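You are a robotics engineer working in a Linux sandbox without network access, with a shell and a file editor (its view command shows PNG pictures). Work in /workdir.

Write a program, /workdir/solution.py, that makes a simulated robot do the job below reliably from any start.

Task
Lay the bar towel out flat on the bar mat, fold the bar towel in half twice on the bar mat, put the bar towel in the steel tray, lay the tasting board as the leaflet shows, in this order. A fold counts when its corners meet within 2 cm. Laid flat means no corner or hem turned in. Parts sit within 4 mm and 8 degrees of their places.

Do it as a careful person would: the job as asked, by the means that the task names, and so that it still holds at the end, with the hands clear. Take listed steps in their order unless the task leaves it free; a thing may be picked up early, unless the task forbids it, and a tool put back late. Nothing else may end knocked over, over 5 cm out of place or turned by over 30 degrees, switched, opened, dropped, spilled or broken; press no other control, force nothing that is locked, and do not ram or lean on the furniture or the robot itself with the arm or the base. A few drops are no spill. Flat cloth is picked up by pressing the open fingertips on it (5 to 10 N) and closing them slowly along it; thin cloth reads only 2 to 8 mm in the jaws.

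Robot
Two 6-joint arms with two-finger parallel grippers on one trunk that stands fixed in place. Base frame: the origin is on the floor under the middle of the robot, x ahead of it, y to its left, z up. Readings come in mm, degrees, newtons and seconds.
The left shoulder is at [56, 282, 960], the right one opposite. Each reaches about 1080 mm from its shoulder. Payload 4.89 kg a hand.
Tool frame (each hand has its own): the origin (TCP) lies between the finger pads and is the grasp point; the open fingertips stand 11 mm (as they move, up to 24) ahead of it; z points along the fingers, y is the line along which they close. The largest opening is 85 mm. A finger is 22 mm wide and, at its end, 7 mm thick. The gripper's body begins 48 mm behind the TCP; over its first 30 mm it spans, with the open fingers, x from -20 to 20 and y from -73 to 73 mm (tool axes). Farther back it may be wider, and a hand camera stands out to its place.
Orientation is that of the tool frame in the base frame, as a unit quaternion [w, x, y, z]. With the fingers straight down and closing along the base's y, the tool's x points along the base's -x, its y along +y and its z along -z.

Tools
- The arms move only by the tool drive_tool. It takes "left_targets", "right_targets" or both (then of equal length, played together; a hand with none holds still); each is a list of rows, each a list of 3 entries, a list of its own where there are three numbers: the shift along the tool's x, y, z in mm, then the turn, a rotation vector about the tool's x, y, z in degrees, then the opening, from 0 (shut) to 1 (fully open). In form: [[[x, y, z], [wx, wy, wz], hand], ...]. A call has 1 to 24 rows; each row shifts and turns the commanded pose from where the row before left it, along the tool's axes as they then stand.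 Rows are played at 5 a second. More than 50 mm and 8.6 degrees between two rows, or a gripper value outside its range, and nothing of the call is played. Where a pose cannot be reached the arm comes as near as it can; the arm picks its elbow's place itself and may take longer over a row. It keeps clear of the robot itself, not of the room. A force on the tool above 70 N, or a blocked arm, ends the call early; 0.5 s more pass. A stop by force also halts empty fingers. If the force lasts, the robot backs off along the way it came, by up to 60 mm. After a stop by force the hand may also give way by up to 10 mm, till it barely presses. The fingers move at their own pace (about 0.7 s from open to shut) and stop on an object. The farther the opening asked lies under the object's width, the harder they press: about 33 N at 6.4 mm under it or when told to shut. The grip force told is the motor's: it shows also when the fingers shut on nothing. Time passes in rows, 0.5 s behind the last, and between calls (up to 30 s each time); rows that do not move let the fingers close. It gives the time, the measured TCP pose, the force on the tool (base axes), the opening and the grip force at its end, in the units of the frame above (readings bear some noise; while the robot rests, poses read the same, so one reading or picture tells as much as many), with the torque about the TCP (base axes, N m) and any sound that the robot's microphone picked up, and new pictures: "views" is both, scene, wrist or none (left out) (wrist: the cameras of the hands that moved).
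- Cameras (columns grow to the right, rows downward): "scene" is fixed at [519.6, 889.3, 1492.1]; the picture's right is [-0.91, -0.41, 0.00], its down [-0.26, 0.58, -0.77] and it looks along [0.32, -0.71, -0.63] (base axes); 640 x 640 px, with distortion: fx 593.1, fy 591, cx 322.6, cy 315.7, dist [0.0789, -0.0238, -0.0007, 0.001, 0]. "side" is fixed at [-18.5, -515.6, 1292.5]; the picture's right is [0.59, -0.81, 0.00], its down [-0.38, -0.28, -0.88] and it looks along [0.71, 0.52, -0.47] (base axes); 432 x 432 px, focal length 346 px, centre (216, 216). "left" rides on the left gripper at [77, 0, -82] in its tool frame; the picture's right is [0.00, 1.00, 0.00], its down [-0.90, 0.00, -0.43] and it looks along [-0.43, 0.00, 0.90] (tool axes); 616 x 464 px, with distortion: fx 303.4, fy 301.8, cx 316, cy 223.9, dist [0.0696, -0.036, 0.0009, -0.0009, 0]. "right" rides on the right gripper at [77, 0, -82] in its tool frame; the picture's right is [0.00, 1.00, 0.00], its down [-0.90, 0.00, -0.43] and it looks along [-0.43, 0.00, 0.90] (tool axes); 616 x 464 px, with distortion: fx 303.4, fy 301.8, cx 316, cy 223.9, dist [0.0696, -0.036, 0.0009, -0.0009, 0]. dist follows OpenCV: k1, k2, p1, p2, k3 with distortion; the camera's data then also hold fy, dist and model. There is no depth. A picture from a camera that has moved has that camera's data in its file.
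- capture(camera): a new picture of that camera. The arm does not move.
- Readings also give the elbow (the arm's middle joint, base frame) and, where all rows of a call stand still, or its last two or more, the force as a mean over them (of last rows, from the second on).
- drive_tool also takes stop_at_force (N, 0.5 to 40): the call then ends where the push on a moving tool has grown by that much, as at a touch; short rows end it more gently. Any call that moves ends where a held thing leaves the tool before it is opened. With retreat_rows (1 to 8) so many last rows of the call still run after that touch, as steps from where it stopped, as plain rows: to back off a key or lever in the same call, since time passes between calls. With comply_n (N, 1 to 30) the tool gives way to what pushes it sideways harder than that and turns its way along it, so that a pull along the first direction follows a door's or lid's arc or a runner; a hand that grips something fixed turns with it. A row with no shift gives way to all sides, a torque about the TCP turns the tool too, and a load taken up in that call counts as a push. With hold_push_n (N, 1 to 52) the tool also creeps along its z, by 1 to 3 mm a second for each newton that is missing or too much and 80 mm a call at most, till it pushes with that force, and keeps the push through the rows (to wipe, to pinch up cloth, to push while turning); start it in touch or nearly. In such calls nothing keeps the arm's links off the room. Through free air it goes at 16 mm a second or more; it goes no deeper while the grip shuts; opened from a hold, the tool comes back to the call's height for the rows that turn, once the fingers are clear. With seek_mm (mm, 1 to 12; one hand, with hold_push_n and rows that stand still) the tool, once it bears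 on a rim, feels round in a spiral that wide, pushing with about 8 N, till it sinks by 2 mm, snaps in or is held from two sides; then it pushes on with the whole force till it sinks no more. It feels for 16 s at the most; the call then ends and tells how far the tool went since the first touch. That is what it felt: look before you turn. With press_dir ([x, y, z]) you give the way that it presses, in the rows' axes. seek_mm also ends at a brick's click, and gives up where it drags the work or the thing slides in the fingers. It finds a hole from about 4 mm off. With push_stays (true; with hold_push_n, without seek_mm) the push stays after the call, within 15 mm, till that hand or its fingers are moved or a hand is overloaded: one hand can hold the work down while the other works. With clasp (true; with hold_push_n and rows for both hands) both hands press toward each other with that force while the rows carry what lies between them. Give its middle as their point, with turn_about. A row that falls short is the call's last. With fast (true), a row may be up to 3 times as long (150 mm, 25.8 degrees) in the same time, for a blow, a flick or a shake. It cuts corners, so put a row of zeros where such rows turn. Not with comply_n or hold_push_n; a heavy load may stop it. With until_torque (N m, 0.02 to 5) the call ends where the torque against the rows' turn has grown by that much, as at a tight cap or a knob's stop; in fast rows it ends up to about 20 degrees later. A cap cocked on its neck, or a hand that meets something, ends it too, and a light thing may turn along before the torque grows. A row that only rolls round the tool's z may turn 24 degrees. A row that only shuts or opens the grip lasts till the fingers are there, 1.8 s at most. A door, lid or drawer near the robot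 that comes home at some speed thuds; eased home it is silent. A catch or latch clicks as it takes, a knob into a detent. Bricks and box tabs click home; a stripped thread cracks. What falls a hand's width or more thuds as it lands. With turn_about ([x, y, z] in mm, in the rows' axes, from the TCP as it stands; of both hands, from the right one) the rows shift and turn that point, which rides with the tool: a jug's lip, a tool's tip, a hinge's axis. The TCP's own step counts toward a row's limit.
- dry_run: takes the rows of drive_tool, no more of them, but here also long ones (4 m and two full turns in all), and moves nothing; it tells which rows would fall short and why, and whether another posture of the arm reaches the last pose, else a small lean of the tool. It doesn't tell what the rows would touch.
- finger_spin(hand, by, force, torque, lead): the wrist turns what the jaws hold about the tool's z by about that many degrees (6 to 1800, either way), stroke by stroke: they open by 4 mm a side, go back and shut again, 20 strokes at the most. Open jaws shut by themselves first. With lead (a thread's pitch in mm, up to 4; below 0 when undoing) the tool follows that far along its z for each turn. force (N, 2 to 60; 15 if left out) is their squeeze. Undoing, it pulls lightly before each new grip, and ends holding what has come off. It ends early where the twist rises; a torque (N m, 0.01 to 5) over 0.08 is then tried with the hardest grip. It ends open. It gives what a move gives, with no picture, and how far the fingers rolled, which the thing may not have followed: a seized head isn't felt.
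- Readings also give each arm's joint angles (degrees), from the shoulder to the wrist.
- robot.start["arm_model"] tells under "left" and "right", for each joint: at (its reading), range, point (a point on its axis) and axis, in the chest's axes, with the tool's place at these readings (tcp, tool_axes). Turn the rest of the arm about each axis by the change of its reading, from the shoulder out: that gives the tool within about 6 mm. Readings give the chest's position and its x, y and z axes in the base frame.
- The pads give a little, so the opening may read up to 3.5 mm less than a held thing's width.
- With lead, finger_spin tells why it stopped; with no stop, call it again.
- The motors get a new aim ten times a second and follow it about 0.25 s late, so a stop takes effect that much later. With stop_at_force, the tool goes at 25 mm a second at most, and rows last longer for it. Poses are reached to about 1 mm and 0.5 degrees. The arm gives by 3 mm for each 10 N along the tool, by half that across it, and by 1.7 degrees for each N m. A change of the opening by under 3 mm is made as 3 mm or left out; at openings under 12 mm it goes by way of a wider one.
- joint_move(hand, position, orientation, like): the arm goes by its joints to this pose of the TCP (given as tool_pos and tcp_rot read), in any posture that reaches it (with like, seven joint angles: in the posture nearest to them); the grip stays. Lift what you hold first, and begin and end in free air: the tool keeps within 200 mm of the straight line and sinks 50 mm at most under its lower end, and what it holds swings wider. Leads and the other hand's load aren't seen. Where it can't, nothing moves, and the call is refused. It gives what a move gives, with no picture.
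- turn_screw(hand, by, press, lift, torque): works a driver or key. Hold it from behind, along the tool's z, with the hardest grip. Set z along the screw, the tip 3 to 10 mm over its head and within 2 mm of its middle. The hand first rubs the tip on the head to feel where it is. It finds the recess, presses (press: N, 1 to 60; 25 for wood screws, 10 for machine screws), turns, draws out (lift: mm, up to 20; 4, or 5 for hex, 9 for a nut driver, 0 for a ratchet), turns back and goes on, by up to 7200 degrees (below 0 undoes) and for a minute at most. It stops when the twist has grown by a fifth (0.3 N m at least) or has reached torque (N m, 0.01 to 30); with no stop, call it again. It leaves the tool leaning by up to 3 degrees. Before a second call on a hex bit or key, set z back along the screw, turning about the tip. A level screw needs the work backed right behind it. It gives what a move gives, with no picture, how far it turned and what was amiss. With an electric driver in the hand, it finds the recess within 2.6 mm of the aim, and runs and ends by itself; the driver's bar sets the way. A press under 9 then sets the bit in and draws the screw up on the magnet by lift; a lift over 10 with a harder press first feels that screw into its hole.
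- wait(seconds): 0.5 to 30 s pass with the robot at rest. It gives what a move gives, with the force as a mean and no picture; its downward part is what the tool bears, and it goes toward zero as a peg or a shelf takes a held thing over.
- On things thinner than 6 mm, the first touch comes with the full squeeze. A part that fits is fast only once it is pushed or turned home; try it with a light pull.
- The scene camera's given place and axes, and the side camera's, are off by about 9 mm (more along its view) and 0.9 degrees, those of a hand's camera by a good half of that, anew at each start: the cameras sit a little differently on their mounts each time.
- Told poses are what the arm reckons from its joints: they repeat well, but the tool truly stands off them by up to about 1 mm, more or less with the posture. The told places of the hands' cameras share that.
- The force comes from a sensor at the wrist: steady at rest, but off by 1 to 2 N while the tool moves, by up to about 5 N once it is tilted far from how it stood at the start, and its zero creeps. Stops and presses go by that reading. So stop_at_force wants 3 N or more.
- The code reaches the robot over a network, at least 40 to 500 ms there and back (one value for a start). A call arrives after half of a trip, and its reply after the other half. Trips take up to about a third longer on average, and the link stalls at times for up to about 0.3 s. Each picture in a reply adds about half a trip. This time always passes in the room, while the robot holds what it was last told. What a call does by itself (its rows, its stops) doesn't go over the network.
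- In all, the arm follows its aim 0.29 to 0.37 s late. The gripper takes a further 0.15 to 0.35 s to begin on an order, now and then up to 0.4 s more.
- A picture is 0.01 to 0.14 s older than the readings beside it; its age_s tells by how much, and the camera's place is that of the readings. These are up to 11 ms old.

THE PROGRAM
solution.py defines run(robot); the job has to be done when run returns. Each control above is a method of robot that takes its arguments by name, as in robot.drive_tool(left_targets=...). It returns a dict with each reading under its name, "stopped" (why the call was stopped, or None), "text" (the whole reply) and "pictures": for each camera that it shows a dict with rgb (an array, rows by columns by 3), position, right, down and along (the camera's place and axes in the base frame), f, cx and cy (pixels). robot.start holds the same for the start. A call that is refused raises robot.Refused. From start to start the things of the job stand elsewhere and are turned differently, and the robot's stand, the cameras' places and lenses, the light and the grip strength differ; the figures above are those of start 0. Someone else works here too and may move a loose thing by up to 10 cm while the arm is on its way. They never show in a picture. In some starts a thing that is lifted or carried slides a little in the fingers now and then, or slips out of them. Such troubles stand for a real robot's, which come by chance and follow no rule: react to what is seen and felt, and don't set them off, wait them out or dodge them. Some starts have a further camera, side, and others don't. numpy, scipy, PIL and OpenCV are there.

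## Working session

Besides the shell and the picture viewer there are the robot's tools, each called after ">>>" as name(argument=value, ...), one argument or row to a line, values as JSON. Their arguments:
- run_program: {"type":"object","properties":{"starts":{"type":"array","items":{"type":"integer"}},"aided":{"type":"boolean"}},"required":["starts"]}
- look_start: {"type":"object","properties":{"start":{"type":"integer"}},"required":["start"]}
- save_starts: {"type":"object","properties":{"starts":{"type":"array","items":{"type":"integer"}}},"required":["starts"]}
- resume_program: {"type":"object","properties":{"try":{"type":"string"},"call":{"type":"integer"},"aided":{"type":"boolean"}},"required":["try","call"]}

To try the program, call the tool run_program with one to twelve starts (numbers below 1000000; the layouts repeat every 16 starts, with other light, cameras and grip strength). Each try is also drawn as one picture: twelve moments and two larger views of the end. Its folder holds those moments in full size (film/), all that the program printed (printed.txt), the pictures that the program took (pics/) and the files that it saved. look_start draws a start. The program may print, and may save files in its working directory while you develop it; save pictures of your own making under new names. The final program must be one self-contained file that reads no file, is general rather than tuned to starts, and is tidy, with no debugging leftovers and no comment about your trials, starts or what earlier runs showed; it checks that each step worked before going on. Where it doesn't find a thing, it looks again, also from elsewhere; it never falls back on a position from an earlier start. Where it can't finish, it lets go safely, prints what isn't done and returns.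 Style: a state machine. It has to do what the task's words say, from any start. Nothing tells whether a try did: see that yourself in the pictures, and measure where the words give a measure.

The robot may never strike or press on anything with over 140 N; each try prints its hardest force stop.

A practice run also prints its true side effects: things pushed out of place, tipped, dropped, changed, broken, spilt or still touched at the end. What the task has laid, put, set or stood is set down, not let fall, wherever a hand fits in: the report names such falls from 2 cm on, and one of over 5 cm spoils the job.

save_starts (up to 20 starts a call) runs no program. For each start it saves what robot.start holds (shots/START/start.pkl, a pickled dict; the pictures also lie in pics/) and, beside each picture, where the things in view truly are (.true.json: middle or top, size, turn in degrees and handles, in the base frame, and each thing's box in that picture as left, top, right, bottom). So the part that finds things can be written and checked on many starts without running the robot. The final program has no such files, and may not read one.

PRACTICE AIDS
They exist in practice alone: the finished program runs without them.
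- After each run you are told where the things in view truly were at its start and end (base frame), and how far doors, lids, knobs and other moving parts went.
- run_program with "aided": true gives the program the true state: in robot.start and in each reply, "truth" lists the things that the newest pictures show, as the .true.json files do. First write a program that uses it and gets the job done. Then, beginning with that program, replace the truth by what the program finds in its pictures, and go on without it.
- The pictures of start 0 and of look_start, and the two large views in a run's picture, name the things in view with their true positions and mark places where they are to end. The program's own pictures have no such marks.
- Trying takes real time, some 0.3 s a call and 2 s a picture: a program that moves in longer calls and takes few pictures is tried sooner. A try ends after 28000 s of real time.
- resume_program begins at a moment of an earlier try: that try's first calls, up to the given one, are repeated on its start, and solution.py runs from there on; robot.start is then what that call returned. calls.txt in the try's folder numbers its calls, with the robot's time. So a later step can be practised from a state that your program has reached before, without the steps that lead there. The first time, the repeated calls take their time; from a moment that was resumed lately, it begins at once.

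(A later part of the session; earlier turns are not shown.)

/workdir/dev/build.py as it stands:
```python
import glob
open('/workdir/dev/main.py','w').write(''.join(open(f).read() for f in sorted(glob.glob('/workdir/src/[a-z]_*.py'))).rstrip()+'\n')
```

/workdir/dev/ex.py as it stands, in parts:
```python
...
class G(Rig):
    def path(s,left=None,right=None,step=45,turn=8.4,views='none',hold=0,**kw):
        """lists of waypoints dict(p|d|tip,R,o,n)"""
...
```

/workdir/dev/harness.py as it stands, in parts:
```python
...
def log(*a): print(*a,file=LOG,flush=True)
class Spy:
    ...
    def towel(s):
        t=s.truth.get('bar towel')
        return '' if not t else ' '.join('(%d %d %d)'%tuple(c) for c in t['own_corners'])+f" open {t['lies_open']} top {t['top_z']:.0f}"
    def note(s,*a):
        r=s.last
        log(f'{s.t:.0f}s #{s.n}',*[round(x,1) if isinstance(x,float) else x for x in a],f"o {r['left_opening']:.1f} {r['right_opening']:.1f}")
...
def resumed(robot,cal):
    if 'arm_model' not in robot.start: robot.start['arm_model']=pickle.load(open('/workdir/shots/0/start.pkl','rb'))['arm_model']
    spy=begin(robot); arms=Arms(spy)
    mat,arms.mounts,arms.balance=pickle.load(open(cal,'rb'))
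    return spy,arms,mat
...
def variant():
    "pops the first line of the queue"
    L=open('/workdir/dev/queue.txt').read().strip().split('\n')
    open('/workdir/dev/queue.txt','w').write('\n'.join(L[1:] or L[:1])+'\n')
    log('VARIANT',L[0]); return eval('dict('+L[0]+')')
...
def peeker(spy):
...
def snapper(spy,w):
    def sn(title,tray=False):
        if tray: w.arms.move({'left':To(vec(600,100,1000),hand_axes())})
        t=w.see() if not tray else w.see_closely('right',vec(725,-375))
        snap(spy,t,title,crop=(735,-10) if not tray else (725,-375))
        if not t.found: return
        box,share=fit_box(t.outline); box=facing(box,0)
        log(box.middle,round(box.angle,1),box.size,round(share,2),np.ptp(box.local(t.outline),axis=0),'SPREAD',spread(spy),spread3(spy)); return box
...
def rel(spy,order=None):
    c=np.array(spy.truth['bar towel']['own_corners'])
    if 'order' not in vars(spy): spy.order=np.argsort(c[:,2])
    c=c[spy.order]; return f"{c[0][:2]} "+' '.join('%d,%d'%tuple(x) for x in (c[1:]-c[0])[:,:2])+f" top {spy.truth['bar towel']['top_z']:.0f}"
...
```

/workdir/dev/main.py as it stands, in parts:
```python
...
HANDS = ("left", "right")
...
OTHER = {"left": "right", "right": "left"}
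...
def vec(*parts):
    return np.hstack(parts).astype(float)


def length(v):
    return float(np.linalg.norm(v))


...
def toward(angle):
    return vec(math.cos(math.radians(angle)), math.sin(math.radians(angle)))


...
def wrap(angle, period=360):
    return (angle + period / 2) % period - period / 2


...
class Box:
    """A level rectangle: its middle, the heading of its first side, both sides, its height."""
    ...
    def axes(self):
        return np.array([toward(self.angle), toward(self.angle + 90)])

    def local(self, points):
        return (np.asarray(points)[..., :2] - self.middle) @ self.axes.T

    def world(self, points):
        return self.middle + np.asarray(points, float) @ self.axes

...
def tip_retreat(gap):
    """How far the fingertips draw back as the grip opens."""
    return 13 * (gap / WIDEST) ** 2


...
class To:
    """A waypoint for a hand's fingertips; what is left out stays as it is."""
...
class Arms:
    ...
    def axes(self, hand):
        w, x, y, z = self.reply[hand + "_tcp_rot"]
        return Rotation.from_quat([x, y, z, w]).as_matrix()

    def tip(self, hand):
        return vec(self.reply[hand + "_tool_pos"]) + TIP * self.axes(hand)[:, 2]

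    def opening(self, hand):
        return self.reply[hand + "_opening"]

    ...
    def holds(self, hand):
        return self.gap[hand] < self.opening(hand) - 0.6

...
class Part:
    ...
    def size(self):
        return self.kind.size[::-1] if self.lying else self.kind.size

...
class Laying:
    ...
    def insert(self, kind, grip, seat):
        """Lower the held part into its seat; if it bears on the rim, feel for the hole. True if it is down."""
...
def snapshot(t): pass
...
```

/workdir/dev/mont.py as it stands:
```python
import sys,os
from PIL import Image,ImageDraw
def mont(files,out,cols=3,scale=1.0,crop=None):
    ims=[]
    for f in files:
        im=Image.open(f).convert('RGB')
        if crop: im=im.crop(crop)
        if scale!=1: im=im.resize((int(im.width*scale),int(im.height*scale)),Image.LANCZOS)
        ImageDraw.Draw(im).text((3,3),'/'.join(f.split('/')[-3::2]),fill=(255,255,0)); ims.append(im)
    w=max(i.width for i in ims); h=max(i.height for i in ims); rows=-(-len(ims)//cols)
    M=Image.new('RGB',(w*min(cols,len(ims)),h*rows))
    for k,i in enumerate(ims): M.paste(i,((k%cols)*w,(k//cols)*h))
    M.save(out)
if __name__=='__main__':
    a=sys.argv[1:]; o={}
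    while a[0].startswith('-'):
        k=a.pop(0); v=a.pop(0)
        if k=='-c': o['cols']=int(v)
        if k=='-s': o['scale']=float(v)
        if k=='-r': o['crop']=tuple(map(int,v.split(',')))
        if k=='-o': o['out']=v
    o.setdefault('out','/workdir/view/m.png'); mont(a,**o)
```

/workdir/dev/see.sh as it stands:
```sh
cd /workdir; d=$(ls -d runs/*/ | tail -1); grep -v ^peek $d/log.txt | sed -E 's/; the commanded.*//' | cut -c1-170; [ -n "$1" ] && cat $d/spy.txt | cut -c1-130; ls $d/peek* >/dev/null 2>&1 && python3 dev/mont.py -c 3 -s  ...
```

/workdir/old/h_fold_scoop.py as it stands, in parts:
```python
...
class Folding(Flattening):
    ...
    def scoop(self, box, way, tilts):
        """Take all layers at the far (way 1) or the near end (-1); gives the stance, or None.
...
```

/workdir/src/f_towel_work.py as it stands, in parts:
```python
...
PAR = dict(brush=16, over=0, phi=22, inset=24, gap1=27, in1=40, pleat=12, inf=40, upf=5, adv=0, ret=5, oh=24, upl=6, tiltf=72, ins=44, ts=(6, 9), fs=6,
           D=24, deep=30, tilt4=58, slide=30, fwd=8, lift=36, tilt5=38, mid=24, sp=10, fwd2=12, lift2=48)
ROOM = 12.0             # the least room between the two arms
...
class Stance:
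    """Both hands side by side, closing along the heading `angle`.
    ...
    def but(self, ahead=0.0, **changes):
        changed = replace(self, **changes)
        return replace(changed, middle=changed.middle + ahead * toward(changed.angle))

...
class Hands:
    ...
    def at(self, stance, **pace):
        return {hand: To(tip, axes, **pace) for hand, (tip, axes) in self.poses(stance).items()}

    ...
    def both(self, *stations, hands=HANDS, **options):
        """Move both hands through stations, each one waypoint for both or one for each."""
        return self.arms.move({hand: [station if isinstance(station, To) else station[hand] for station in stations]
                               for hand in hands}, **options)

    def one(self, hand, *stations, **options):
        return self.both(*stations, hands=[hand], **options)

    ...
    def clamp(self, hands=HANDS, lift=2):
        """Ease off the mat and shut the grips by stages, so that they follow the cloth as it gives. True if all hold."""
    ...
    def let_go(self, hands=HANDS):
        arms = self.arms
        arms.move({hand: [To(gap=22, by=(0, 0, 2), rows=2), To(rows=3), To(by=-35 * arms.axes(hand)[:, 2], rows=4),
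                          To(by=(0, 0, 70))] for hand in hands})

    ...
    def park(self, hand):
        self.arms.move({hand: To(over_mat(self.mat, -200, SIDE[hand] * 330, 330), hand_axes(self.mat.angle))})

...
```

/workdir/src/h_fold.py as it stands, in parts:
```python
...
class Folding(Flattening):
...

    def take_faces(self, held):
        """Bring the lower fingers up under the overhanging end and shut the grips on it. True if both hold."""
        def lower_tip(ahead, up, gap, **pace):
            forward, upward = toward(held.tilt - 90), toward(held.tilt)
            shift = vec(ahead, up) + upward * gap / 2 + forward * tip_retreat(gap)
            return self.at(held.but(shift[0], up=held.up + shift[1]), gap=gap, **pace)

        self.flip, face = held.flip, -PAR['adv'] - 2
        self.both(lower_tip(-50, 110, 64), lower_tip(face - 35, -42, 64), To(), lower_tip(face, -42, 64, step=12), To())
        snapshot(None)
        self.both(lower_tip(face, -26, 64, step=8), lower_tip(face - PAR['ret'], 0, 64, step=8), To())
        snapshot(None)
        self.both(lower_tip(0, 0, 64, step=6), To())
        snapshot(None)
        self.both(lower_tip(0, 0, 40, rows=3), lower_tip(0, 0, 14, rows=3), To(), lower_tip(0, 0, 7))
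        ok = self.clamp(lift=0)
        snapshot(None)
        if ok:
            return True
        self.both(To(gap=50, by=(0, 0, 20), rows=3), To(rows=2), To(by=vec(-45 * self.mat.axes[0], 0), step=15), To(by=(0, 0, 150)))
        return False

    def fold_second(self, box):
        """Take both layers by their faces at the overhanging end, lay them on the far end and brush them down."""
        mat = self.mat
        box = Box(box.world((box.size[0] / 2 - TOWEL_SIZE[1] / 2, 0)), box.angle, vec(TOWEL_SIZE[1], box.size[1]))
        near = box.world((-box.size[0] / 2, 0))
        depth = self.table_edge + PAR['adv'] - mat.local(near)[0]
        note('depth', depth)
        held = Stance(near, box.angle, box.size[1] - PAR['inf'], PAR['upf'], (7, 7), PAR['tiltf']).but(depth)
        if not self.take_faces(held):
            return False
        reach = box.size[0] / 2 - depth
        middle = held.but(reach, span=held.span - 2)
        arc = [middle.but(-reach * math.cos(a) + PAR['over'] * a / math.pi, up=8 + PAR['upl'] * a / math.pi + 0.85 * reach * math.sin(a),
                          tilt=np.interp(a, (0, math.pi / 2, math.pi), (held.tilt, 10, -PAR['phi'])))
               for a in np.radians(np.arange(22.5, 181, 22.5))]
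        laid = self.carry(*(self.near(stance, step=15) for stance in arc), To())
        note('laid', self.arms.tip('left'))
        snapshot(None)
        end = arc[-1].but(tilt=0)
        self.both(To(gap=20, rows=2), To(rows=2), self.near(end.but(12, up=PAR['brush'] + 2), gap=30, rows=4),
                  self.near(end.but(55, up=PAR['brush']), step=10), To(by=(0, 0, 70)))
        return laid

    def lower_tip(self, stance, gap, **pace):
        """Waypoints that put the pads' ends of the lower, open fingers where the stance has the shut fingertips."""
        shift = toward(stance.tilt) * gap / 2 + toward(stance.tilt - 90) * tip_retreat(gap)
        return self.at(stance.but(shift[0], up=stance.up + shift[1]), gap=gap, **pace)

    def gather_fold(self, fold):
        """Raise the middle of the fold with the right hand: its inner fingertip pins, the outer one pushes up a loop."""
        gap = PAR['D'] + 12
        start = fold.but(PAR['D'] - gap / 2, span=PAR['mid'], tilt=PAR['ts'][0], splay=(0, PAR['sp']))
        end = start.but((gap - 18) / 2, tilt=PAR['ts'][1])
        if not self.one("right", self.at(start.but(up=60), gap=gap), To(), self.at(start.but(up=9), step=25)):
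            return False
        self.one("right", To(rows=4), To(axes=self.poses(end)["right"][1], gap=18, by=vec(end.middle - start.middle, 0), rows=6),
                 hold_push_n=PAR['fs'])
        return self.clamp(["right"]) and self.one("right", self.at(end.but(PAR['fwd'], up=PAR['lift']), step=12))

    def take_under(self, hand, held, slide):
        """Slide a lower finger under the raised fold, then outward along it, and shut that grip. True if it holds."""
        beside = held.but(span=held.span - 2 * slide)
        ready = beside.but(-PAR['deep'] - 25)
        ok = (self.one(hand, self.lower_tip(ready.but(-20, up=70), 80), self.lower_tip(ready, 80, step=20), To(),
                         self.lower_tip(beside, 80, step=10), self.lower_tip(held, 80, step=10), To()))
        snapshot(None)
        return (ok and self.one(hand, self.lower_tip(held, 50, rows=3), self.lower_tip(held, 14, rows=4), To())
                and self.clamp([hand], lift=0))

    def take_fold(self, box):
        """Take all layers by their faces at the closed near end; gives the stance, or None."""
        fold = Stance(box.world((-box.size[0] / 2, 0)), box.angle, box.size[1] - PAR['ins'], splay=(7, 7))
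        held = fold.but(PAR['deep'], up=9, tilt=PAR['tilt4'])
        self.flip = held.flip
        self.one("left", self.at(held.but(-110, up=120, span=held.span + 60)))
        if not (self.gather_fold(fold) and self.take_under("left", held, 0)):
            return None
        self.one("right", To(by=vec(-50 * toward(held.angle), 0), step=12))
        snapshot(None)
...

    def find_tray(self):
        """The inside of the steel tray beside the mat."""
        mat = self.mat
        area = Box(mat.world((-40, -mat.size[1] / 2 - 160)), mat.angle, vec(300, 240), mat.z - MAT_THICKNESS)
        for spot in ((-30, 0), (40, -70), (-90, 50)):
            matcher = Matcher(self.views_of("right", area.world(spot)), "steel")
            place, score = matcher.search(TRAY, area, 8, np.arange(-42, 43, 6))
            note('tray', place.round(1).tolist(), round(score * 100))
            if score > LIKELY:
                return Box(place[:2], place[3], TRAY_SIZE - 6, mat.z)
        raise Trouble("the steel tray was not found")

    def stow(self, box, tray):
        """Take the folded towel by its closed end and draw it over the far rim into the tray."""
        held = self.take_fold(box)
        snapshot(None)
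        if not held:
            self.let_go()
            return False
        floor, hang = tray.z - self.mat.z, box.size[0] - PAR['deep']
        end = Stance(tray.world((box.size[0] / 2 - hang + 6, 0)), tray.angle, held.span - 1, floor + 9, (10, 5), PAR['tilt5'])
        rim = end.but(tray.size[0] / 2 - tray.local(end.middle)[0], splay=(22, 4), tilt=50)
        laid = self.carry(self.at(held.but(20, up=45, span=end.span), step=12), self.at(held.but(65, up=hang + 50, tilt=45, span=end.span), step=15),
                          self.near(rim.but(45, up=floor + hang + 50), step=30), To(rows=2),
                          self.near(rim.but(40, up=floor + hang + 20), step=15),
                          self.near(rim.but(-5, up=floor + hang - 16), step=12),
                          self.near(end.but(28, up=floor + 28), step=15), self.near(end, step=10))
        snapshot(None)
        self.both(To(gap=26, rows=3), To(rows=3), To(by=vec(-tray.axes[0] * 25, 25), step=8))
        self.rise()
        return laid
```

>>> resume_program(
  try="045_start124",
  call=81,
  aided=true,
)

```text
start 124: the program ran to its end; ended at 340 s after 42 calls; force stops 0; side effects: none; picture: runs/054_start124/film.png
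truly, at the start (base frame, mm): bar towel middle [945.0, -341.0, 761.0], its own corners [[885.0, -362.0, 741.0], [950.0, -431.0, 759.0], [985.0, -422.0, 744.0], [872.0, -274.0, 741.0]], 20% lying open; bar mat top [800.0, -10.0, 744.0], turned -90.0 degrees; towel tray top [725.0, -375.0, 744.0], turned -90.0 degrees; yellow taster glass middle [892.0, 340.0, 776.0], turned -98.0 degrees; yellow name block middle [812.0, 401.0, 756.0], turned -74.0 degrees; red taster glass middle [899.0, 512.0, 776.0], turned -95.0 degrees; red name block middle [799.0, 268.0, 756.0], turned -97.0 degrees; black taster glass middle [901.0, 228.0, 776.0], turned -100.0 degrees; black name block middle [821.0, 512.0, 756.0], turned -83.0 degrees; blue taster glass middle [916.0, 428.0, 776.0], turned -101.0 degrees; blue name block middle [801.0, 337.0, 756.0], turned -89.0 degrees; steel tray middle [725.0, -375.0, 751.0], turned -90.0 degrees; tasting board middle [705.0, 370.0, 755.0], turned -90.0 degrees
truly, at the end (base frame, mm): bar towel middle [727.0, -373.0, 749.0], its own corners [[788.0, -309.0, 747.0], [771.0, -276.0, 747.0], [766.0, -273.0, 745.0], [786.0, -310.0, 752.0]], 29% lying open; bar mat top [800.0, -10.0, 744.0], turned -90.0 degrees; towel tray top [725.0, -375.0, 744.0], turned -90.0 degrees; yellow taster glass middle [892.0, 340.0, 776.0], turned -98.0 degrees; yellow name block middle [812.0, 401.0, 756.0], turned -74.0 degrees; red taster glass middle [899.0, 512.0, 776.0], turned -95.0 degrees; red name block middle [799.0, 268.0, 756.0], turned -97.0 degrees; black taster glass middle [901.0, 228.0, 776.0], turned -100.0 degrees; black name block middle [821.0, 512.0, 756.0], turned -83.0 degrees; blue taster glass middle [916.0, 428.0, 776.0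], turned -101.0 degrees; blue name block middle [801.0, 337.0, 756.0], turned -89.0 degrees; steel tray middle [725.0, -375.0, 751.0], turned -90.0 degrees; tasting board middle [705.0, 370.0, 755.0], turned -90.0 degrees
```

```bash
cd /workdir; bash dev/see.sh
```

```text
VARIANT rise=[(6,0,8),(8,0,7)],clamp=(4,0,14),span=20
== 0 fold2 t263 #1 real5 (827 63 747) (821 61 747) (823 63 745) (825 61 753) open 0.27 top 765
[763. -18.] -1.6 [128. 167.] 1.0 [130. 169.] SPREAD 6 8
[823.  63.] 4,0 -2,-2 2,-2 top 765
   7 [823.  63.] 5,0 -2,-2 4,-2 top 781 84.7 79.0
282s #9 grip 18.1 o 84.7 4.6
   12 [823.  63.] 5,0 -2,-2 4,-2 top 791 84.7 4.6
   15 [823.  63.] 5,0 -2,-2 4,-2 top 791 80.2 4.6
292s #17 grip 15.9 o 6.8 4.6
294s #18 grip 16.2 o 6.8 4.6
296s #19 grip 16.6 o 6.8 4.6
   23 [814.  42.] 4,-2 -3,-3 2,-8 top 790 6.8 4.6
   !! 24 stopped in row 4 (right hand): the held thing left the tool
   27 [816.  45.] 9,-1 2,-3 6,-3 top 808 6.8 80.6
311s #29 grip 21.3 o 6.5 9.5
314s #30 grip 21.5 o 6.5 3.4
   32 [816.  45.] 10,-1 2,-2 7,-3 top 809 6.5 3.4
   36 [ 760. -276.] 26,-33 5,-2 23,-34 top 782 6.5 3.4
True
== 1 tray t340 #42 real187 (788 -309 747) (771 -276 747) (766 -273 745) (786 -310 752) open 0.29 top 761
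[ 734. -368.] 12.3 [131. 163.] 0.6 [149. 195.] SPREAD 42 43
[ 766. -273.] 22,-36 5,-3 20,-37 top 761
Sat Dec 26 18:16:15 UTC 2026
```

View /workdir/view/m.png

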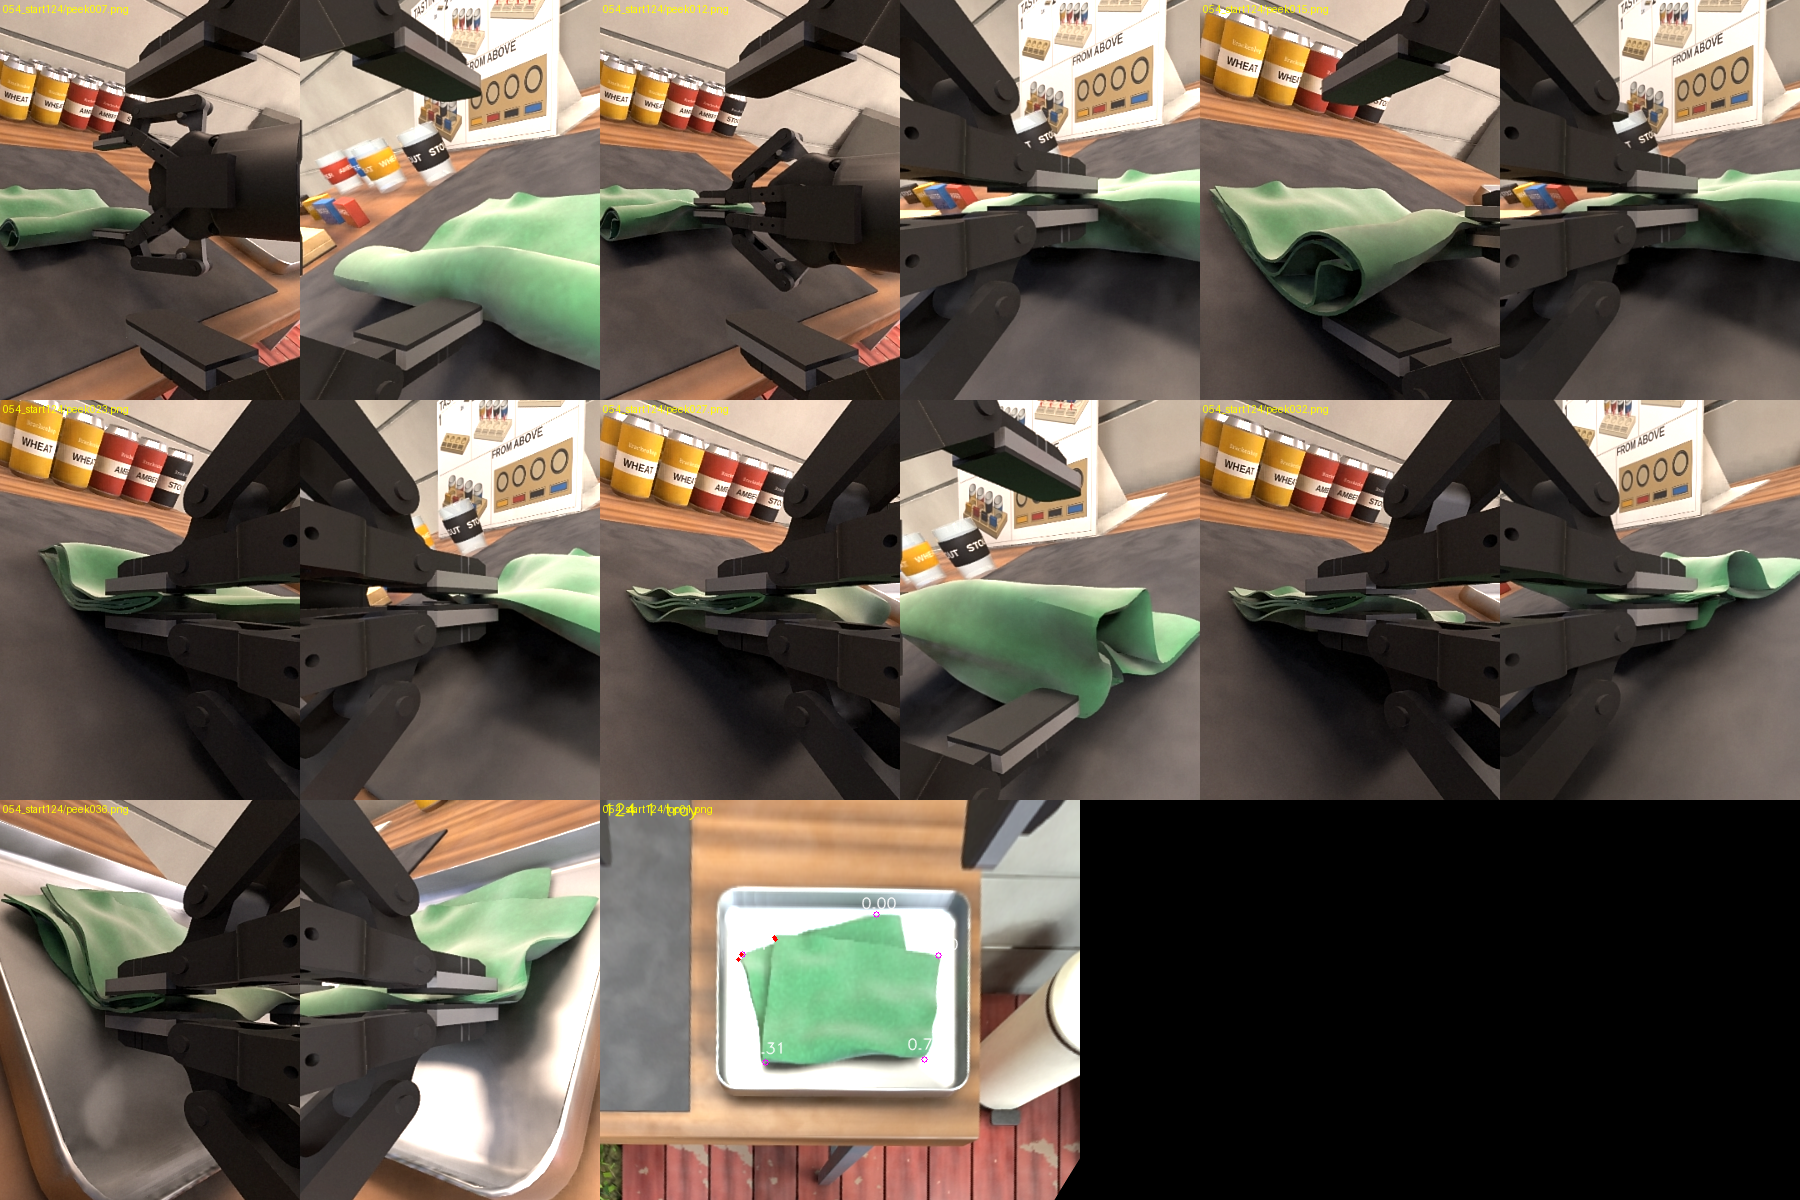

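```bash
cd /workdir; cp -r src old/src_1820; python3 - <<'E'
s=open('src/h_fold.py').read()
a=s.index('    def take_faces'); b=s.index('    def fold_second')
s=s[:a]+'''    def lower_tip(self, stance, gap, **pace):
        """Waypoints that put the pads' ends of the lower, open fingers where the stance has the shut fingertips."""
        shift = toward(stance.tilt) * gap / 2 + toward(stance.tilt - 90) * tip_retreat(gap)
        return self.at(stance.but(shift[0], up=stance.up + shift[1]), gap=gap, **pace)

    def shut_from_above(self, held, hands=HANDS):
        """Shut the grips while their lower fingers stay where they are. True if all hold."""
        self.both(self.lower_tip(held, 40, rows=3), self.lower_tip(held, 14, rows=3), To(), self.lower_tip(held, 7),
                  hands=hands)
        return self.clamp(hands, lift=0)

    def take_faces(self, box):
        """Take all layers by their faces at the end that overhangs the table; gives the stance, or None."""
        near = box.world((-box.size[0] / 2, 0))
        held = Stance(near, box.angle, box.size[1] - PAR['inf'], PAR['upf'], (7, 7), PAR['tiltf'])
        held = held.but(self.table_edge - self.mat.local(near)[0])
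        note('depth', length(held.middle - near))
        self.flip = held.flip
        self.both(self.lower_tip(held.but(-50, up=115), 64))
        for room in (4, 9):
            below = held.but(-room - 2.5 * abs(wrap(box.angle - self.mat.angle)) / 2, up=-37)
            self.both(self.lower_tip(below.but(-35), 64), To(), self.lower_tip(below, 64, step=12), To())
            if self.both(self.lower_tip(below.but(up=-21), 64, step=5), self.lower_tip(below.but(-3, up=held.up), 64, step=5),
                         stop_at_force=12):
                self.both(self.lower_tip(held, 64, step=4), To())
                snapshot(None)
                if self.shut_from_above(held):
                    snapshot(None)
                    return held
                break
        self.both(To(gap=50, by=(0, 0, 20 * (self.arms.gap["left"] < 50)), rows=3), To(rows=2),
                  To(by=vec(-45 * self.mat.axes[0], 0), step=15), To(by=(0, 0, 170)))
        return None

'''+s[b:]
s=s.replace('''        near = box.world((-box.size[0] / 2, 0))
        depth = self.table_edge + PAR['adv'] - mat.local(near)[0]
        note('depth', depth)
        held = Stance(near, box.angle, box.size[1] - PAR['inf'], PAR['upf'], (7, 7), PAR['tiltf']).but(depth)
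        if not self.take_faces(held):
            return False
        reach = box.size[0] / 2 - depth
''','''        held = self.take_faces(box)
        if not held:
            return False
        reach = -box.local(held.middle)[0]
''').replace('''        mat = self.mat
        box = Box(box.world((box.size[0] / 2 - TOWEL''','''        box = Box(box.world((box.size[0] / 2 - TOWEL''')
a=s.index('    def lower_tip',s.index('def fold_second')); b=s.index('    def find_tray')
s=s[:a]+'''    def draw_back(self, box):
        """Scoop up the middle of the closed end with one finger and draw that end out over the table's edge."""
        mat, hand = self.mat, "right"
        fold = Stance(box.world((-box.size[0] / 2, 0)), box.angle, PAR['sspan'], 7.5, (0, 0), 58)
        ready = fold.but(-14)
        self.park(OTHER[hand])
        self.one(hand, self.lower_tip(ready.but(-10, up=60), 80), self.lower_tip(ready.but(up=13), 80, step=15), To())
        self.one(hand, To(rows=5), To(by=vec(box.axes[0] * PAR['slide'], 0), step=4), hold_push_n=2,
                 press_dir=(-self.arms.axes(hand)[2]).tolist())
        held = ready.but(PAR['slide'] + 14, up=22)
        self.one(hand, self.lower_tip(held.but(-8, up=15), 80, step=4), self.lower_tip(held, 80, step=4))
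        snapshot(None)
        if self.shut_from_above(held, [hand]):
            edge = Stance(mat.world((self.table_edge - PAR['oh2'] + PAR['sd'], mat.local(fold.middle)[1])), mat.angle,
                          fold.span, 8, fold.splay, fold.tilt)
            self.one(hand, self.lower_tip(held.but(-15, up=12), 0, step=8), self.lower_tip(edge, 0, step=12), To())
            snapshot(None)
            held = edge
        self.one(hand, self.lower_tip(held, 40, rows=3), To(rows=2), self.lower_tip(held.but(-15, up=max(held.up - 10, 8 - 14 * (held.up < 20))), 50, step=6),
                 To(by=vec(-35 * mat.axes[0], 0), step=12), To(by=(0, 0, 120)))

'''+s[b:]
s=s.replace('''        held = self.take_fold(box)
        snapshot(None)
        if not held:
            self.let_go()
            return False
        floor, hang = tray.z - self.mat.z, box.size[0] - PAR['deep']
''','''        held = self.take_faces(box)
        if not held:
            return False
        floor, hang = tray.z - self.mat.z, box.size[0] / 2 - box.local(held.middle)[0]
''').replace("self.at(held.but(20, up=45, span=end.span), step=12), self.at(held.but(65, up=hang + 50, tilt=45, span=end.span), step=15)",
"self.at(held.but(15, up=45, tilt=62, span=end.span), step=12), self.at(held.but(65, up=hang + 50, tilt=45, span=end.span), step=15)")
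open('src/h_fold.py','w').write(s)
s=open('src/f_towel_work.py').read()
s=s.replace("D=24, deep=30, tilt4=58, slide=30, fwd=8, lift=36, tilt5=38, mid=24, sp=10, fwd2=12, lift2=48)","tilt5=38, sspan=0, slide=24, oh2=26, sd=14)")
open('src/f_towel_work.py','w').write(s)
E
python3 dev/build.py; cat > solution.py <<'E'
import sys
sys.path.insert(0,'/workdir/dev')
from harness import *
def run(robot):
    spy,arms,mat=resumed(robot,'/workdir/runs/045_start124/cal.pkl')
    w=Folding(arms,mat); w.table_edge=-210.
    PAR.update(variant())
    pk=peeker(spy); sn=snapper(spy,w)
    def peek(t=None): pk(); log('  ',spy.n,rel(spy),arms.opening('left'),arms.opening('right'))
    main.snapshot=peek
    box=sn('fold2'); log(rel(spy)); tray=Box(vec(725,-375),0,vec(184,234),744)
    w.draw_back(box); box=sn('drawn'); log(rel(spy))
    log(w.stow(box,tray)); sn('tray',True); log(rel(spy))
E
echo "sd=14" > dev/queue.txt
```

```text
(no output)
```

>>> resume_program(
  try="045_start124",
  call=81,
  aided=true,
)

```text
start 124: the program ran to its end; ended at 339 s after 36 calls; force stops 0; side effects: none; picture: runs/055_start124/film.png
truly, at the start (base frame, mm): bar towel middle [945.0, -341.0, 761.0], its own corners [[885.0, -362.0, 741.0], [950.0, -431.0, 759.0], [985.0, -422.0, 744.0], [872.0, -274.0, 741.0]], 20% lying open; bar mat top [800.0, -10.0, 744.0], turned -90.0 degrees; towel tray top [725.0, -375.0, 744.0], turned -90.0 degrees; yellow taster glass middle [892.0, 340.0, 776.0], turned -98.0 degrees; yellow name block middle [812.0, 401.0, 756.0], turned -74.0 degrees; red taster glass middle [899.0, 512.0, 776.0], turned -95.0 degrees; red name block middle [799.0, 268.0, 756.0], turned -97.0 degrees; black taster glass middle [901.0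, 228.0, 776.0], turned -100.0 degrees; black name block middle [821.0, 512.0, 756.0], turned -83.0 degrees; blue taster glass middle [916.0, 428.0, 776.0], turned -101.0 degrees; blue name block middle [801.0, 337.0, 756.0], turned -89.0 degrees; steel tray middle [725.0, -375.0, 751.0], turned -90.0 degrees; tasting board middle [705.0, 370.0, 755.0], turned -90.0 degrees
truly, at the end (base frame, mm): bar towel middle [722.0, -374.0, 750.0], its own corners [[763.0, -291.0, 748.0], [756.0, -284.0, 745.0], [795.0, -289.0, 745.0], [763.0, -295.0, 750.0]], 28% lying open; bar mat top [800.0, -10.0, 744.0], turned -90.0 degrees; towel tray top [724.0, -375.0, 744.0], turned -90.0 degrees; yellow taster glass middle [892.0, 340.0, 776.0], turned -98.0 degrees; yellow name block middle [812.0, 401.0, 756.0], turned -74.0 degrees; red taster glass middle [899.0, 512.0, 776.0], turned -95.0 degrees; red name block middle [799.0, 268.0, 756.0], turned -97.0 degrees; black taster glass middle [901.0, 228.0, 776.0], turned -100.0 degrees; black name block middle [821.0, 512.0, 756.0], turned -83.0 degrees; blue taster glass middle [916.0, 428.0, 776.0], turned -101.0 degrees; blue name block middle [801.0, 337.0, 756.0], turned -89.0 degrees; steel tray middle [724.0, -375.0, 751.0], turned -90.0 degrees; tasting board middle [705.0, 370.0, 755.0], turned -90.0 degrees
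```

```bash
cd /workdir; bash dev/see.sh
```

```text
VARIANT sd=14
== 0 fold2 t263 #1 real5 (827 63 747) (821 61 747) (823 63 745) (825 61 753) open 0.27 top 765
[764. -18.] -1.6 [128. 167.] 1.0 [131. 169.] SPREAD 6 8
[823.  63.] 4,0 -2,-2 2,-2 top 765
   7 [823.  63.] 4,0 -2,-2 3,-2 top 782 84.7 79.0
280s #9 grip 21.2 o 84.7 2.7
   12 [709.  65.] -29,5 -29,0 -34,3 top 771 84.7 2.7
== 1 drawn t292 #14 real56 (681 70 748) (680 66 747) (709 65 745) (677 68 752) open 0.27 top 767
[641. -13.] -0.1 [135. 162.] 0.83 [139. 167.] SPREAD 32 33
[709.  65.] -28,5 -29,1 -32,3 top 767
292s #14 depth 15.1 o 84.7 85.1
   !! 16 left hand out of reach, approached as far as the arm can: row 4 (row 4: the arm would meet the other arm; short by 9.0 mm and 0.0 degrees)
   20 [709.  65.] -28,5 -29,1 -31,4 top 774 66.1 63.1
308s #22 grip 18.4 16.5 o 6.1 5.7
310s #23 grip 18.6 21.5 o 6.1 4.9
   25 [709.  65.] -28,7 -28,1 -34,6 top 765 6.1 4.9
   30 [ 796. -289.] -34,-3 -40,5 -35,-6 top 770 6.1 4.6
True
== 2 tray t338 #36 real184 (763 -291 748) (756 -284 745) (795 -289 745) (763 -295 750) open 0.28 top 767
[ 734. -376.] 1.1 [136. 167.] 0.86 [145. 174.] SPREAD 39 39
[ 795. -289.] -32,-2 -39,5 -32,-6 top 767
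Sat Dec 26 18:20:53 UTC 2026
```

View /workdir/view/m.png

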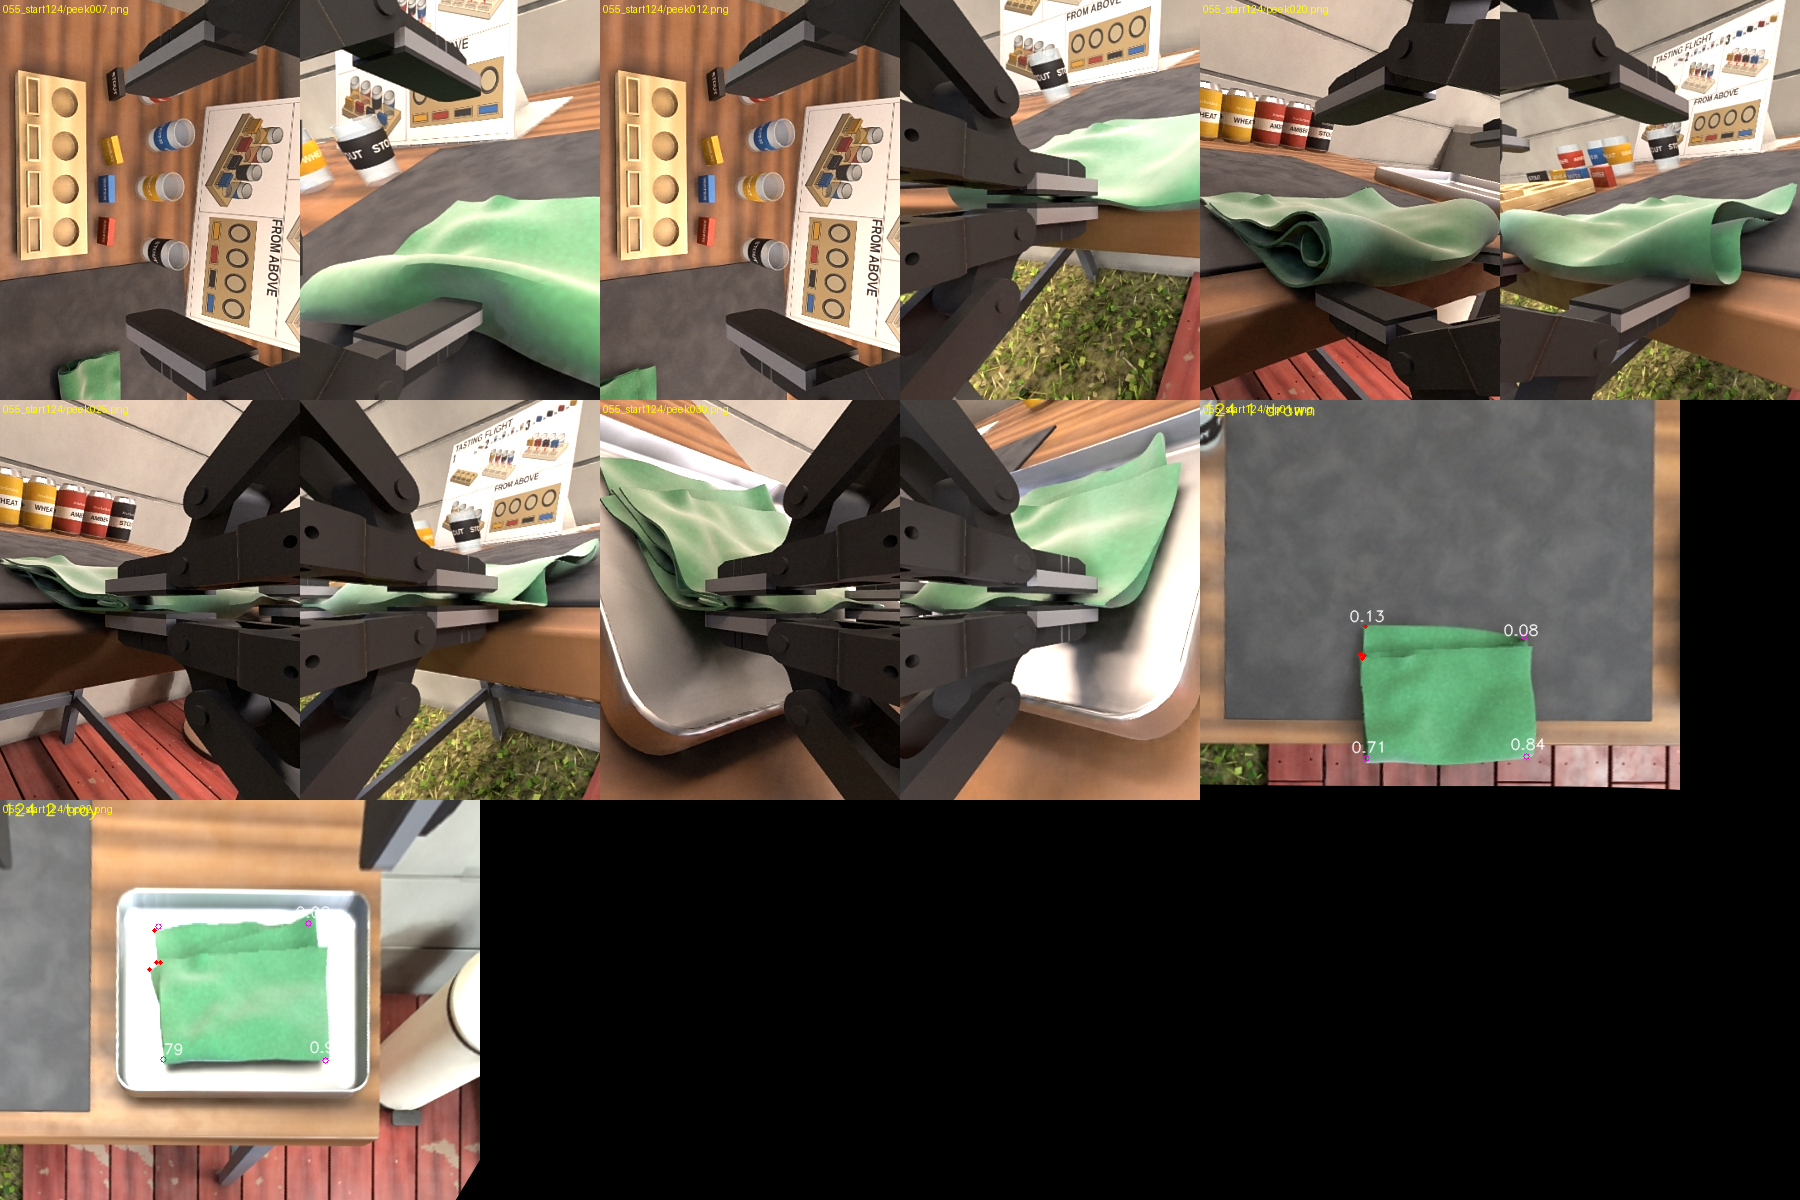

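```bash
cd /workdir; for s in 120 121 123 124 127 128 131 126; do echo "--- $s"; awk '/STATE SECOND_FOLD/{f=1} /STATE STOW/{f=0} f' runs/045_start$s/log.txt | grep -v grip | tail -9 | grep -E "depth|laid|at |==" | cut -c1-150 | tail -4; done
```

```text
--- 120
   at 73 (561 59 762) (817 62 746) (815 66 745) (569 55 758) open 0.51 top 762
252s #75 laid [792.  43. 762.] o 2.3 2.3
   at 75 (803 60 788) (817 61 746) (815 66 745) (801 56 785) open 0.23 top 788
== 7 SECOND_FOLD t261 #77 real587 (840 62 745) (818 61 746) (815 66 745) (838 55 751) open 0.27 top 764
--- 121
   at 100 (570 57 759) (820 65 747) (822 66 745) (569 57 758) open 0.5 top 761
344s #102 laid [801.  45. 758.] o 2.9 2.4
   at 102 (809 59 776) (819 65 747) (822 66 745) (810 59 780) open 0.24 top 780
== 11 SECOND_FOLD t352 #104 real778 (830 61 751) (819 66 747) (822 66 745) (829 60 760) open 0.27 top 770
--- 123
   at 119 (819 62 747) (570 57 759) (561 57 763) (815 64 747) open 0.5 top 763
385s #121 laid [796.  43. 762.] o 2.5 2.5
   at 121 (819 62 747) (804 59 783) (807 59 788) (817 62 749) open 0.23 top 788
== 15 SECOND_FOLD t394 #123 real828 (819 62 745) (838 67 746) (838 65 745) (816 65 746) open 0.28 top 764
--- 124
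   at 77 (572 64 759) (818 60 748) (822 64 745) (571 62 759) open 0.51 top 760
254s #79 laid [799.  45. 757.] o 2.7 2.7
   at 79 (806 59 775) (820 60 748) (823 63 745) (807 57 779) open 0.26 top 779
== 7 SECOND_FOLD t262 #81 real581 (827 63 747) (821 61 747) (823 63 745) (825 61 753) open 0.27 top 765
--- 127
   at 183 (564 59 762) (818 63 748) (821 63 747) (571 58 759) open 0.51 top 763
642s #185 laid [801.  42. 761.] o 3.0 2.2
   at 185 (811 59 786) (819 61 751) (821 63 748) (809 57 783) open 0.23 top 786
== 23 SECOND_FOLD t651 #187 real1382 (840 61 746) (820 62 747) (821 63 745) (831 60 751) open 0.27 top 765
--- 128
   at 100 (822 66 747) (566 61 761) (570 60 758) (819 63 745) open 0.5 top 761
333s #102 laid [801.  44. 763.] o 2.9 2.9
   at 102 (822 66 747) (810 61 784) (808 61 783) (819 63 745) open 0.24 top 787
== 11 SECOND_FOLD t342 #104 real739 (823 66 747) (840 65 745) (835 61 753) (819 63 745) open 0.28 top 764
--- 131
   at 231 (821 62 745) (571 59 758) (565 57 761) (817 60 748) open 0.5 top 761
723s #233 laid [802.  41. 762.] o 2.8 2.4
   at 233 (821 62 745) (809 59 783) (811 57 785) (818 58 754) open 0.24 top 785
== 26 SECOND_FOLD t736 #235 real1797 (821 62 745) (832 61 757) (846 57 749) (821 59 747) open 0.27 top 764
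--- 126
   at 70 (564 56 761) (812 63 751) (814 62 748) (570 57 759) open 0.5 top 762
221s #72 laid [793.  45. 759.] o 2.4 2.4
   at 72 (803 56 783) (821 62 749) (820 63 745) (801 56 781) open 0.24 top 783
== 7 SECOND_FOLD t233 #74 real485 (829 65 748) (820 63 747) (820 63 745) (819 62 755) open 0.26 top 767
```

```bash
cd /workdir; python3 - <<'E'
s=open('src/h_fold.py').read()
a=s.index('    def draw_back'); b=s.index('    def find_tray')
s=s[:a]+'''    def scoop(self, fold, push):
        """Work the right hand's lower finger under the middle of the fold, nip it and raise it. True if it holds."""
        ready = fold.but(-14, up=7.5, span=PAR['sspan'], splay=(0, 14))
        self.one("right", self.lower_tip(ready.but(-10, up=60), 80), self.lower_tip(ready.but(up=13), 80, step=15), To())
        self.one("right", To(rows=5), To(by=vec(toward(fold.angle) * push, 0), step=4), hold_push_n=2,
                 press_dir=(-self.arms.axes("right")[2]).tolist())
        held = ready.but(push + 14, up=22)
        self.one("right", self.lower_tip(held.but(-8, up=15), 80, step=4), self.lower_tip(held, 80, step=4))
        return self.shut_from_above(held, ["right"]) and self.one("right", To(by=vec(toward(fold.angle) * PAR['fwd'], PAR['lift']), step=8))

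    def take_under(self, hand, held, slide):
        """Slide a lower finger under the raised fold, then outward along it, and shut that grip. True if it holds."""
        beside = held.but(span=held.span - 2 * slide)
        ready = beside.but(-PAR['deep'] - 25)
        ok = self.one(hand, self.lower_tip(ready.but(-20, up=70), 80), self.lower_tip(ready, 80, step=20), To(),
                      self.lower_tip(beside.but(PAR['past']), 80, step=10), self.lower_tip(held.but(PAR['past']), 80, step=10),
                      self.lower_tip(held.but(up=held.up + PAR['up2']), 80, step=6), To())
        snapshot(None)
        return ok and self.shut_from_above(held.but(up=held.up + PAR['up2']), [hand])

    def take_fold(self, box, tries):
        """Take all layers by their faces at the closed near end; gives the stance, or None."""
        fold = Stance(box.world((-box.size[0] / 2, 0)), box.angle, box.size[1] - PAR['ins'], splay=(7, 7), tilt=58)
        held = fold.but(PAR['deep'], up=9)
        self.flip = held.flip
        self.one("left", self.at(held.but(-110, up=120, span=held.span + 60)))
        if not (self.scoop(fold, PAR['push'] + 6 * (tries % 3)) and self.take_under("left", held, 0)):
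            return None
        self.one("right", To(gap=30, by=(0, 0, 10), rows=3), To(rows=2), To(by=vec(-50 * toward(held.angle), 0), step=12))
        snapshot(None)
        self.both({"left": self.at(held.but(PAR['fwd2'], up=PAR['lift2']), step=10)["left"],
                   "right": self.at(held.but(-80, up=130, tilt=30, span=held.span + 30))["right"]})
        return held.but(up=held.up + PAR['up2']) if self.take_under("right", held, PAR['slide']) else None

'''+s[b:]
s=s.replace('''    def stow(self, box, tray):''','''    def stow(self, box, tray, tries=0):''').replace('''        held = self.take_faces(box)
        if not held:
            return False
        floor, hang = tray.z - self.mat.z, box.size[0] / 2 - box.local(held.middle)[0]
''','''        held = self.take_fold(box, tries)
        snapshot(None)
        if not held:
            self.let_go()
            return False
        floor, hang = tray.z - self.mat.z, box.size[0] - PAR['deep']
''').replace("held.but(15, up=45, tilt=62, span=end.span)","held.but(20, up=45, span=end.span)")
open('src/h_fold.py','w').write(s)
s=open('src/f_towel_work.py').read()
s=s.replace("tilt5=38, sspan=0, slide=24, oh2=26, sd=14)","tilt5=38, sspan=20, push=24, fwd=4, lift=14, deep=30, past=0, up2=0, slide=30, fwd2=12, lift2=48)")
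open('src/f_towel_work.py','w').write(s)
E
python3 dev/build.py; cat > solution.py <<'E'
import sys
sys.path.insert(0,'/workdir/dev')
from harness import *
def run(robot):
    spy,arms,mat=resumed(robot,'/workdir/runs/045_start120/cal.pkl')
    w=Folding(arms,mat); w.table_edge=float(open('/workdir/runs/045_start120/log.txt').read().split('edge ')[1].split()[0])
    PAR.update(variant())
    pk=peeker(spy); sn=snapper(spy,w)
    def peek(t=None): pk(); log('  ',spy.n,spy.towel(),arms.tip('left'),arms.opening('left'),arms.opening('right'))
    main.snapshot=peek
    box=sn('fold1')
    both=w.both
    def slow(*st,**k):
        if len(st)==5 and isinstance(st[0],To) and st[0].gap==20:
            both(*st[:2]); peek(); both(st[2]); peek(); both(st[3]); peek(); return both(st[4])
        return both(*st,**k)
    w.both=slow
    w.fold_second(box); box=sn('fold2'); log(rel(spy))
E
echo "over=0" > dev/queue.txt
```

```text
(no output)
```

>>> resume_program(
  try="045_start120",
  call=67,
  aided=true,
)

```text
start 120: the program ran to its end; ended at 276 s after 27 calls; force stops 0; side effects: none; picture: runs/056_start120/film.png
truly, at the start (base frame, mm): bar towel middle [945.0, -341.0, 761.0], its own corners [[885.0, -362.0, 741.0], [950.0, -431.0, 759.0], [985.0, -422.0, 744.0], [872.0, -274.0, 741.0]], 20% lying open; bar mat top [800.0, -10.0, 744.0], turned -90.0 degrees; towel tray top [725.0, -375.0, 744.0], turned -90.0 degrees; yellow taster glass middle [902.0, 334.0, 776.0], turned -111.0 degrees; yellow name block middle [793.0, 395.0, 756.0], turned -84.0 degrees; red taster glass middle [935.0, 518.0, 776.0], turned -68.0 degrees; red name block middle [787.0, 236.0, 756.0], turned -101.0 degrees; black taster glass middle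 [944.0, 226.0, 776.0], turned -124.0 degrees; black name block middle [898.0, 432.0, 756.0], turned -110.0 degrees; blue taster glass middle [967.0, 418.0, 776.0], turned -104.0 degrees; blue name block middle [838.0, 288.0, 756.0], turned -87.0 degrees; tasting board middle [705.0, 370.0, 755.0], turned -90.0 degrees; steel tray middle [725.0, -375.0, 751.0], turned -90.0 degrees
truly, at the end (base frame, mm): bar towel middle [767.0, -15.0, 749.0], its own corners [[837.0, 63.0, 745.0], [818.0, 61.0, 746.0], [815.0, 66.0, 745.0], [836.0, 55.0, 751.0]], 26% lying open; bar mat top [800.0, -10.0, 744.0], turned -90.0 degrees; towel tray top [725.0, -375.0, 744.0], turned -90.0 degrees; yellow taster glass middle [902.0, 334.0, 776.0], turned -111.0 degrees; yellow name block middle [793.0, 395.0, 756.0], turned -84.0 degrees; red taster glass middle [935.0, 518.0, 776.0], turned -68.0 degrees; red name block middle [787.0, 236.0, 756.0], turned -101.0 degrees; black taster glass middle [944.0, 226.0, 776.0], turned -124.0 degrees; black name block middle [898.0, 432.0, 756.0], turned -110.0 degrees; blue taster glass middle [967.0, 418.0, 776.0], turned -104.0 degrees; blue name block middle [838.0, 288.0, 756.0], turned -87.0 degrees
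```

```bash
cd /workdir; bash dev/see.sh
```

```text
VARIANT over=0
== 0 fold1 t224 #1 real373 (568 62 725) (816 61 746) (815 66 745) (571 56 717) open 0.5 top 752
[696. -19.] 0.8 [247. 167.] 0.98 [250. 171.] SPREAD 248 249
224s #1 depth 26.2 o 85.1 84.8
   7 (565 61 764) (816 61 746) (815 66 745) (571 57 755) open 0.51 top 765 [606.  44. 777.] 64.4 66.1
245s #9 grip 14.5 37.7 o 2.9 2.3
248s #10 grip 38.0 38.0 o 2.3 2.3
   12 (561 59 762) (816 61 746) (815 66 745) (570 57 758) open 0.51 top 762 [590.  43. 752.] 2.3 2.3
256s #14 laid [794.  44. 762.] o 2.3 2.3
   16 (805 61 788) (818 61 746) (815 66 745) (802 58 783) open 0.23 top 788 [794.  44. 762.] 2.3 2.3
   19 (812 54 791) (818 61 746) (815 66 745) (804 48 789) open 0.24 top 791 [795.  43. 762.] 20.0 20.3
   22 (815 54 786) (818 61 746) (815 66 745) (808 47 783) open 0.25 top 786 [803.  46. 757.] 30.4 30.4
   25 (837 63 745) (818 61 746) (815 66 745) (836 55 751) open 0.26 top 764 [847.  45. 760.] 30.4 30.4
== 1 fold2 t275 #27 real512 (837 63 745) (818 61 746) (815 66 745) (836 55 751) open 0.26 top 764
[771. -19.] -1.1 [130. 169.] 1.0 [134. 171.] SPREAD 24 24
[837.  63.] -22,3 -19,-2 -1,-8 top 764
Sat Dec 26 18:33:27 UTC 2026
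```

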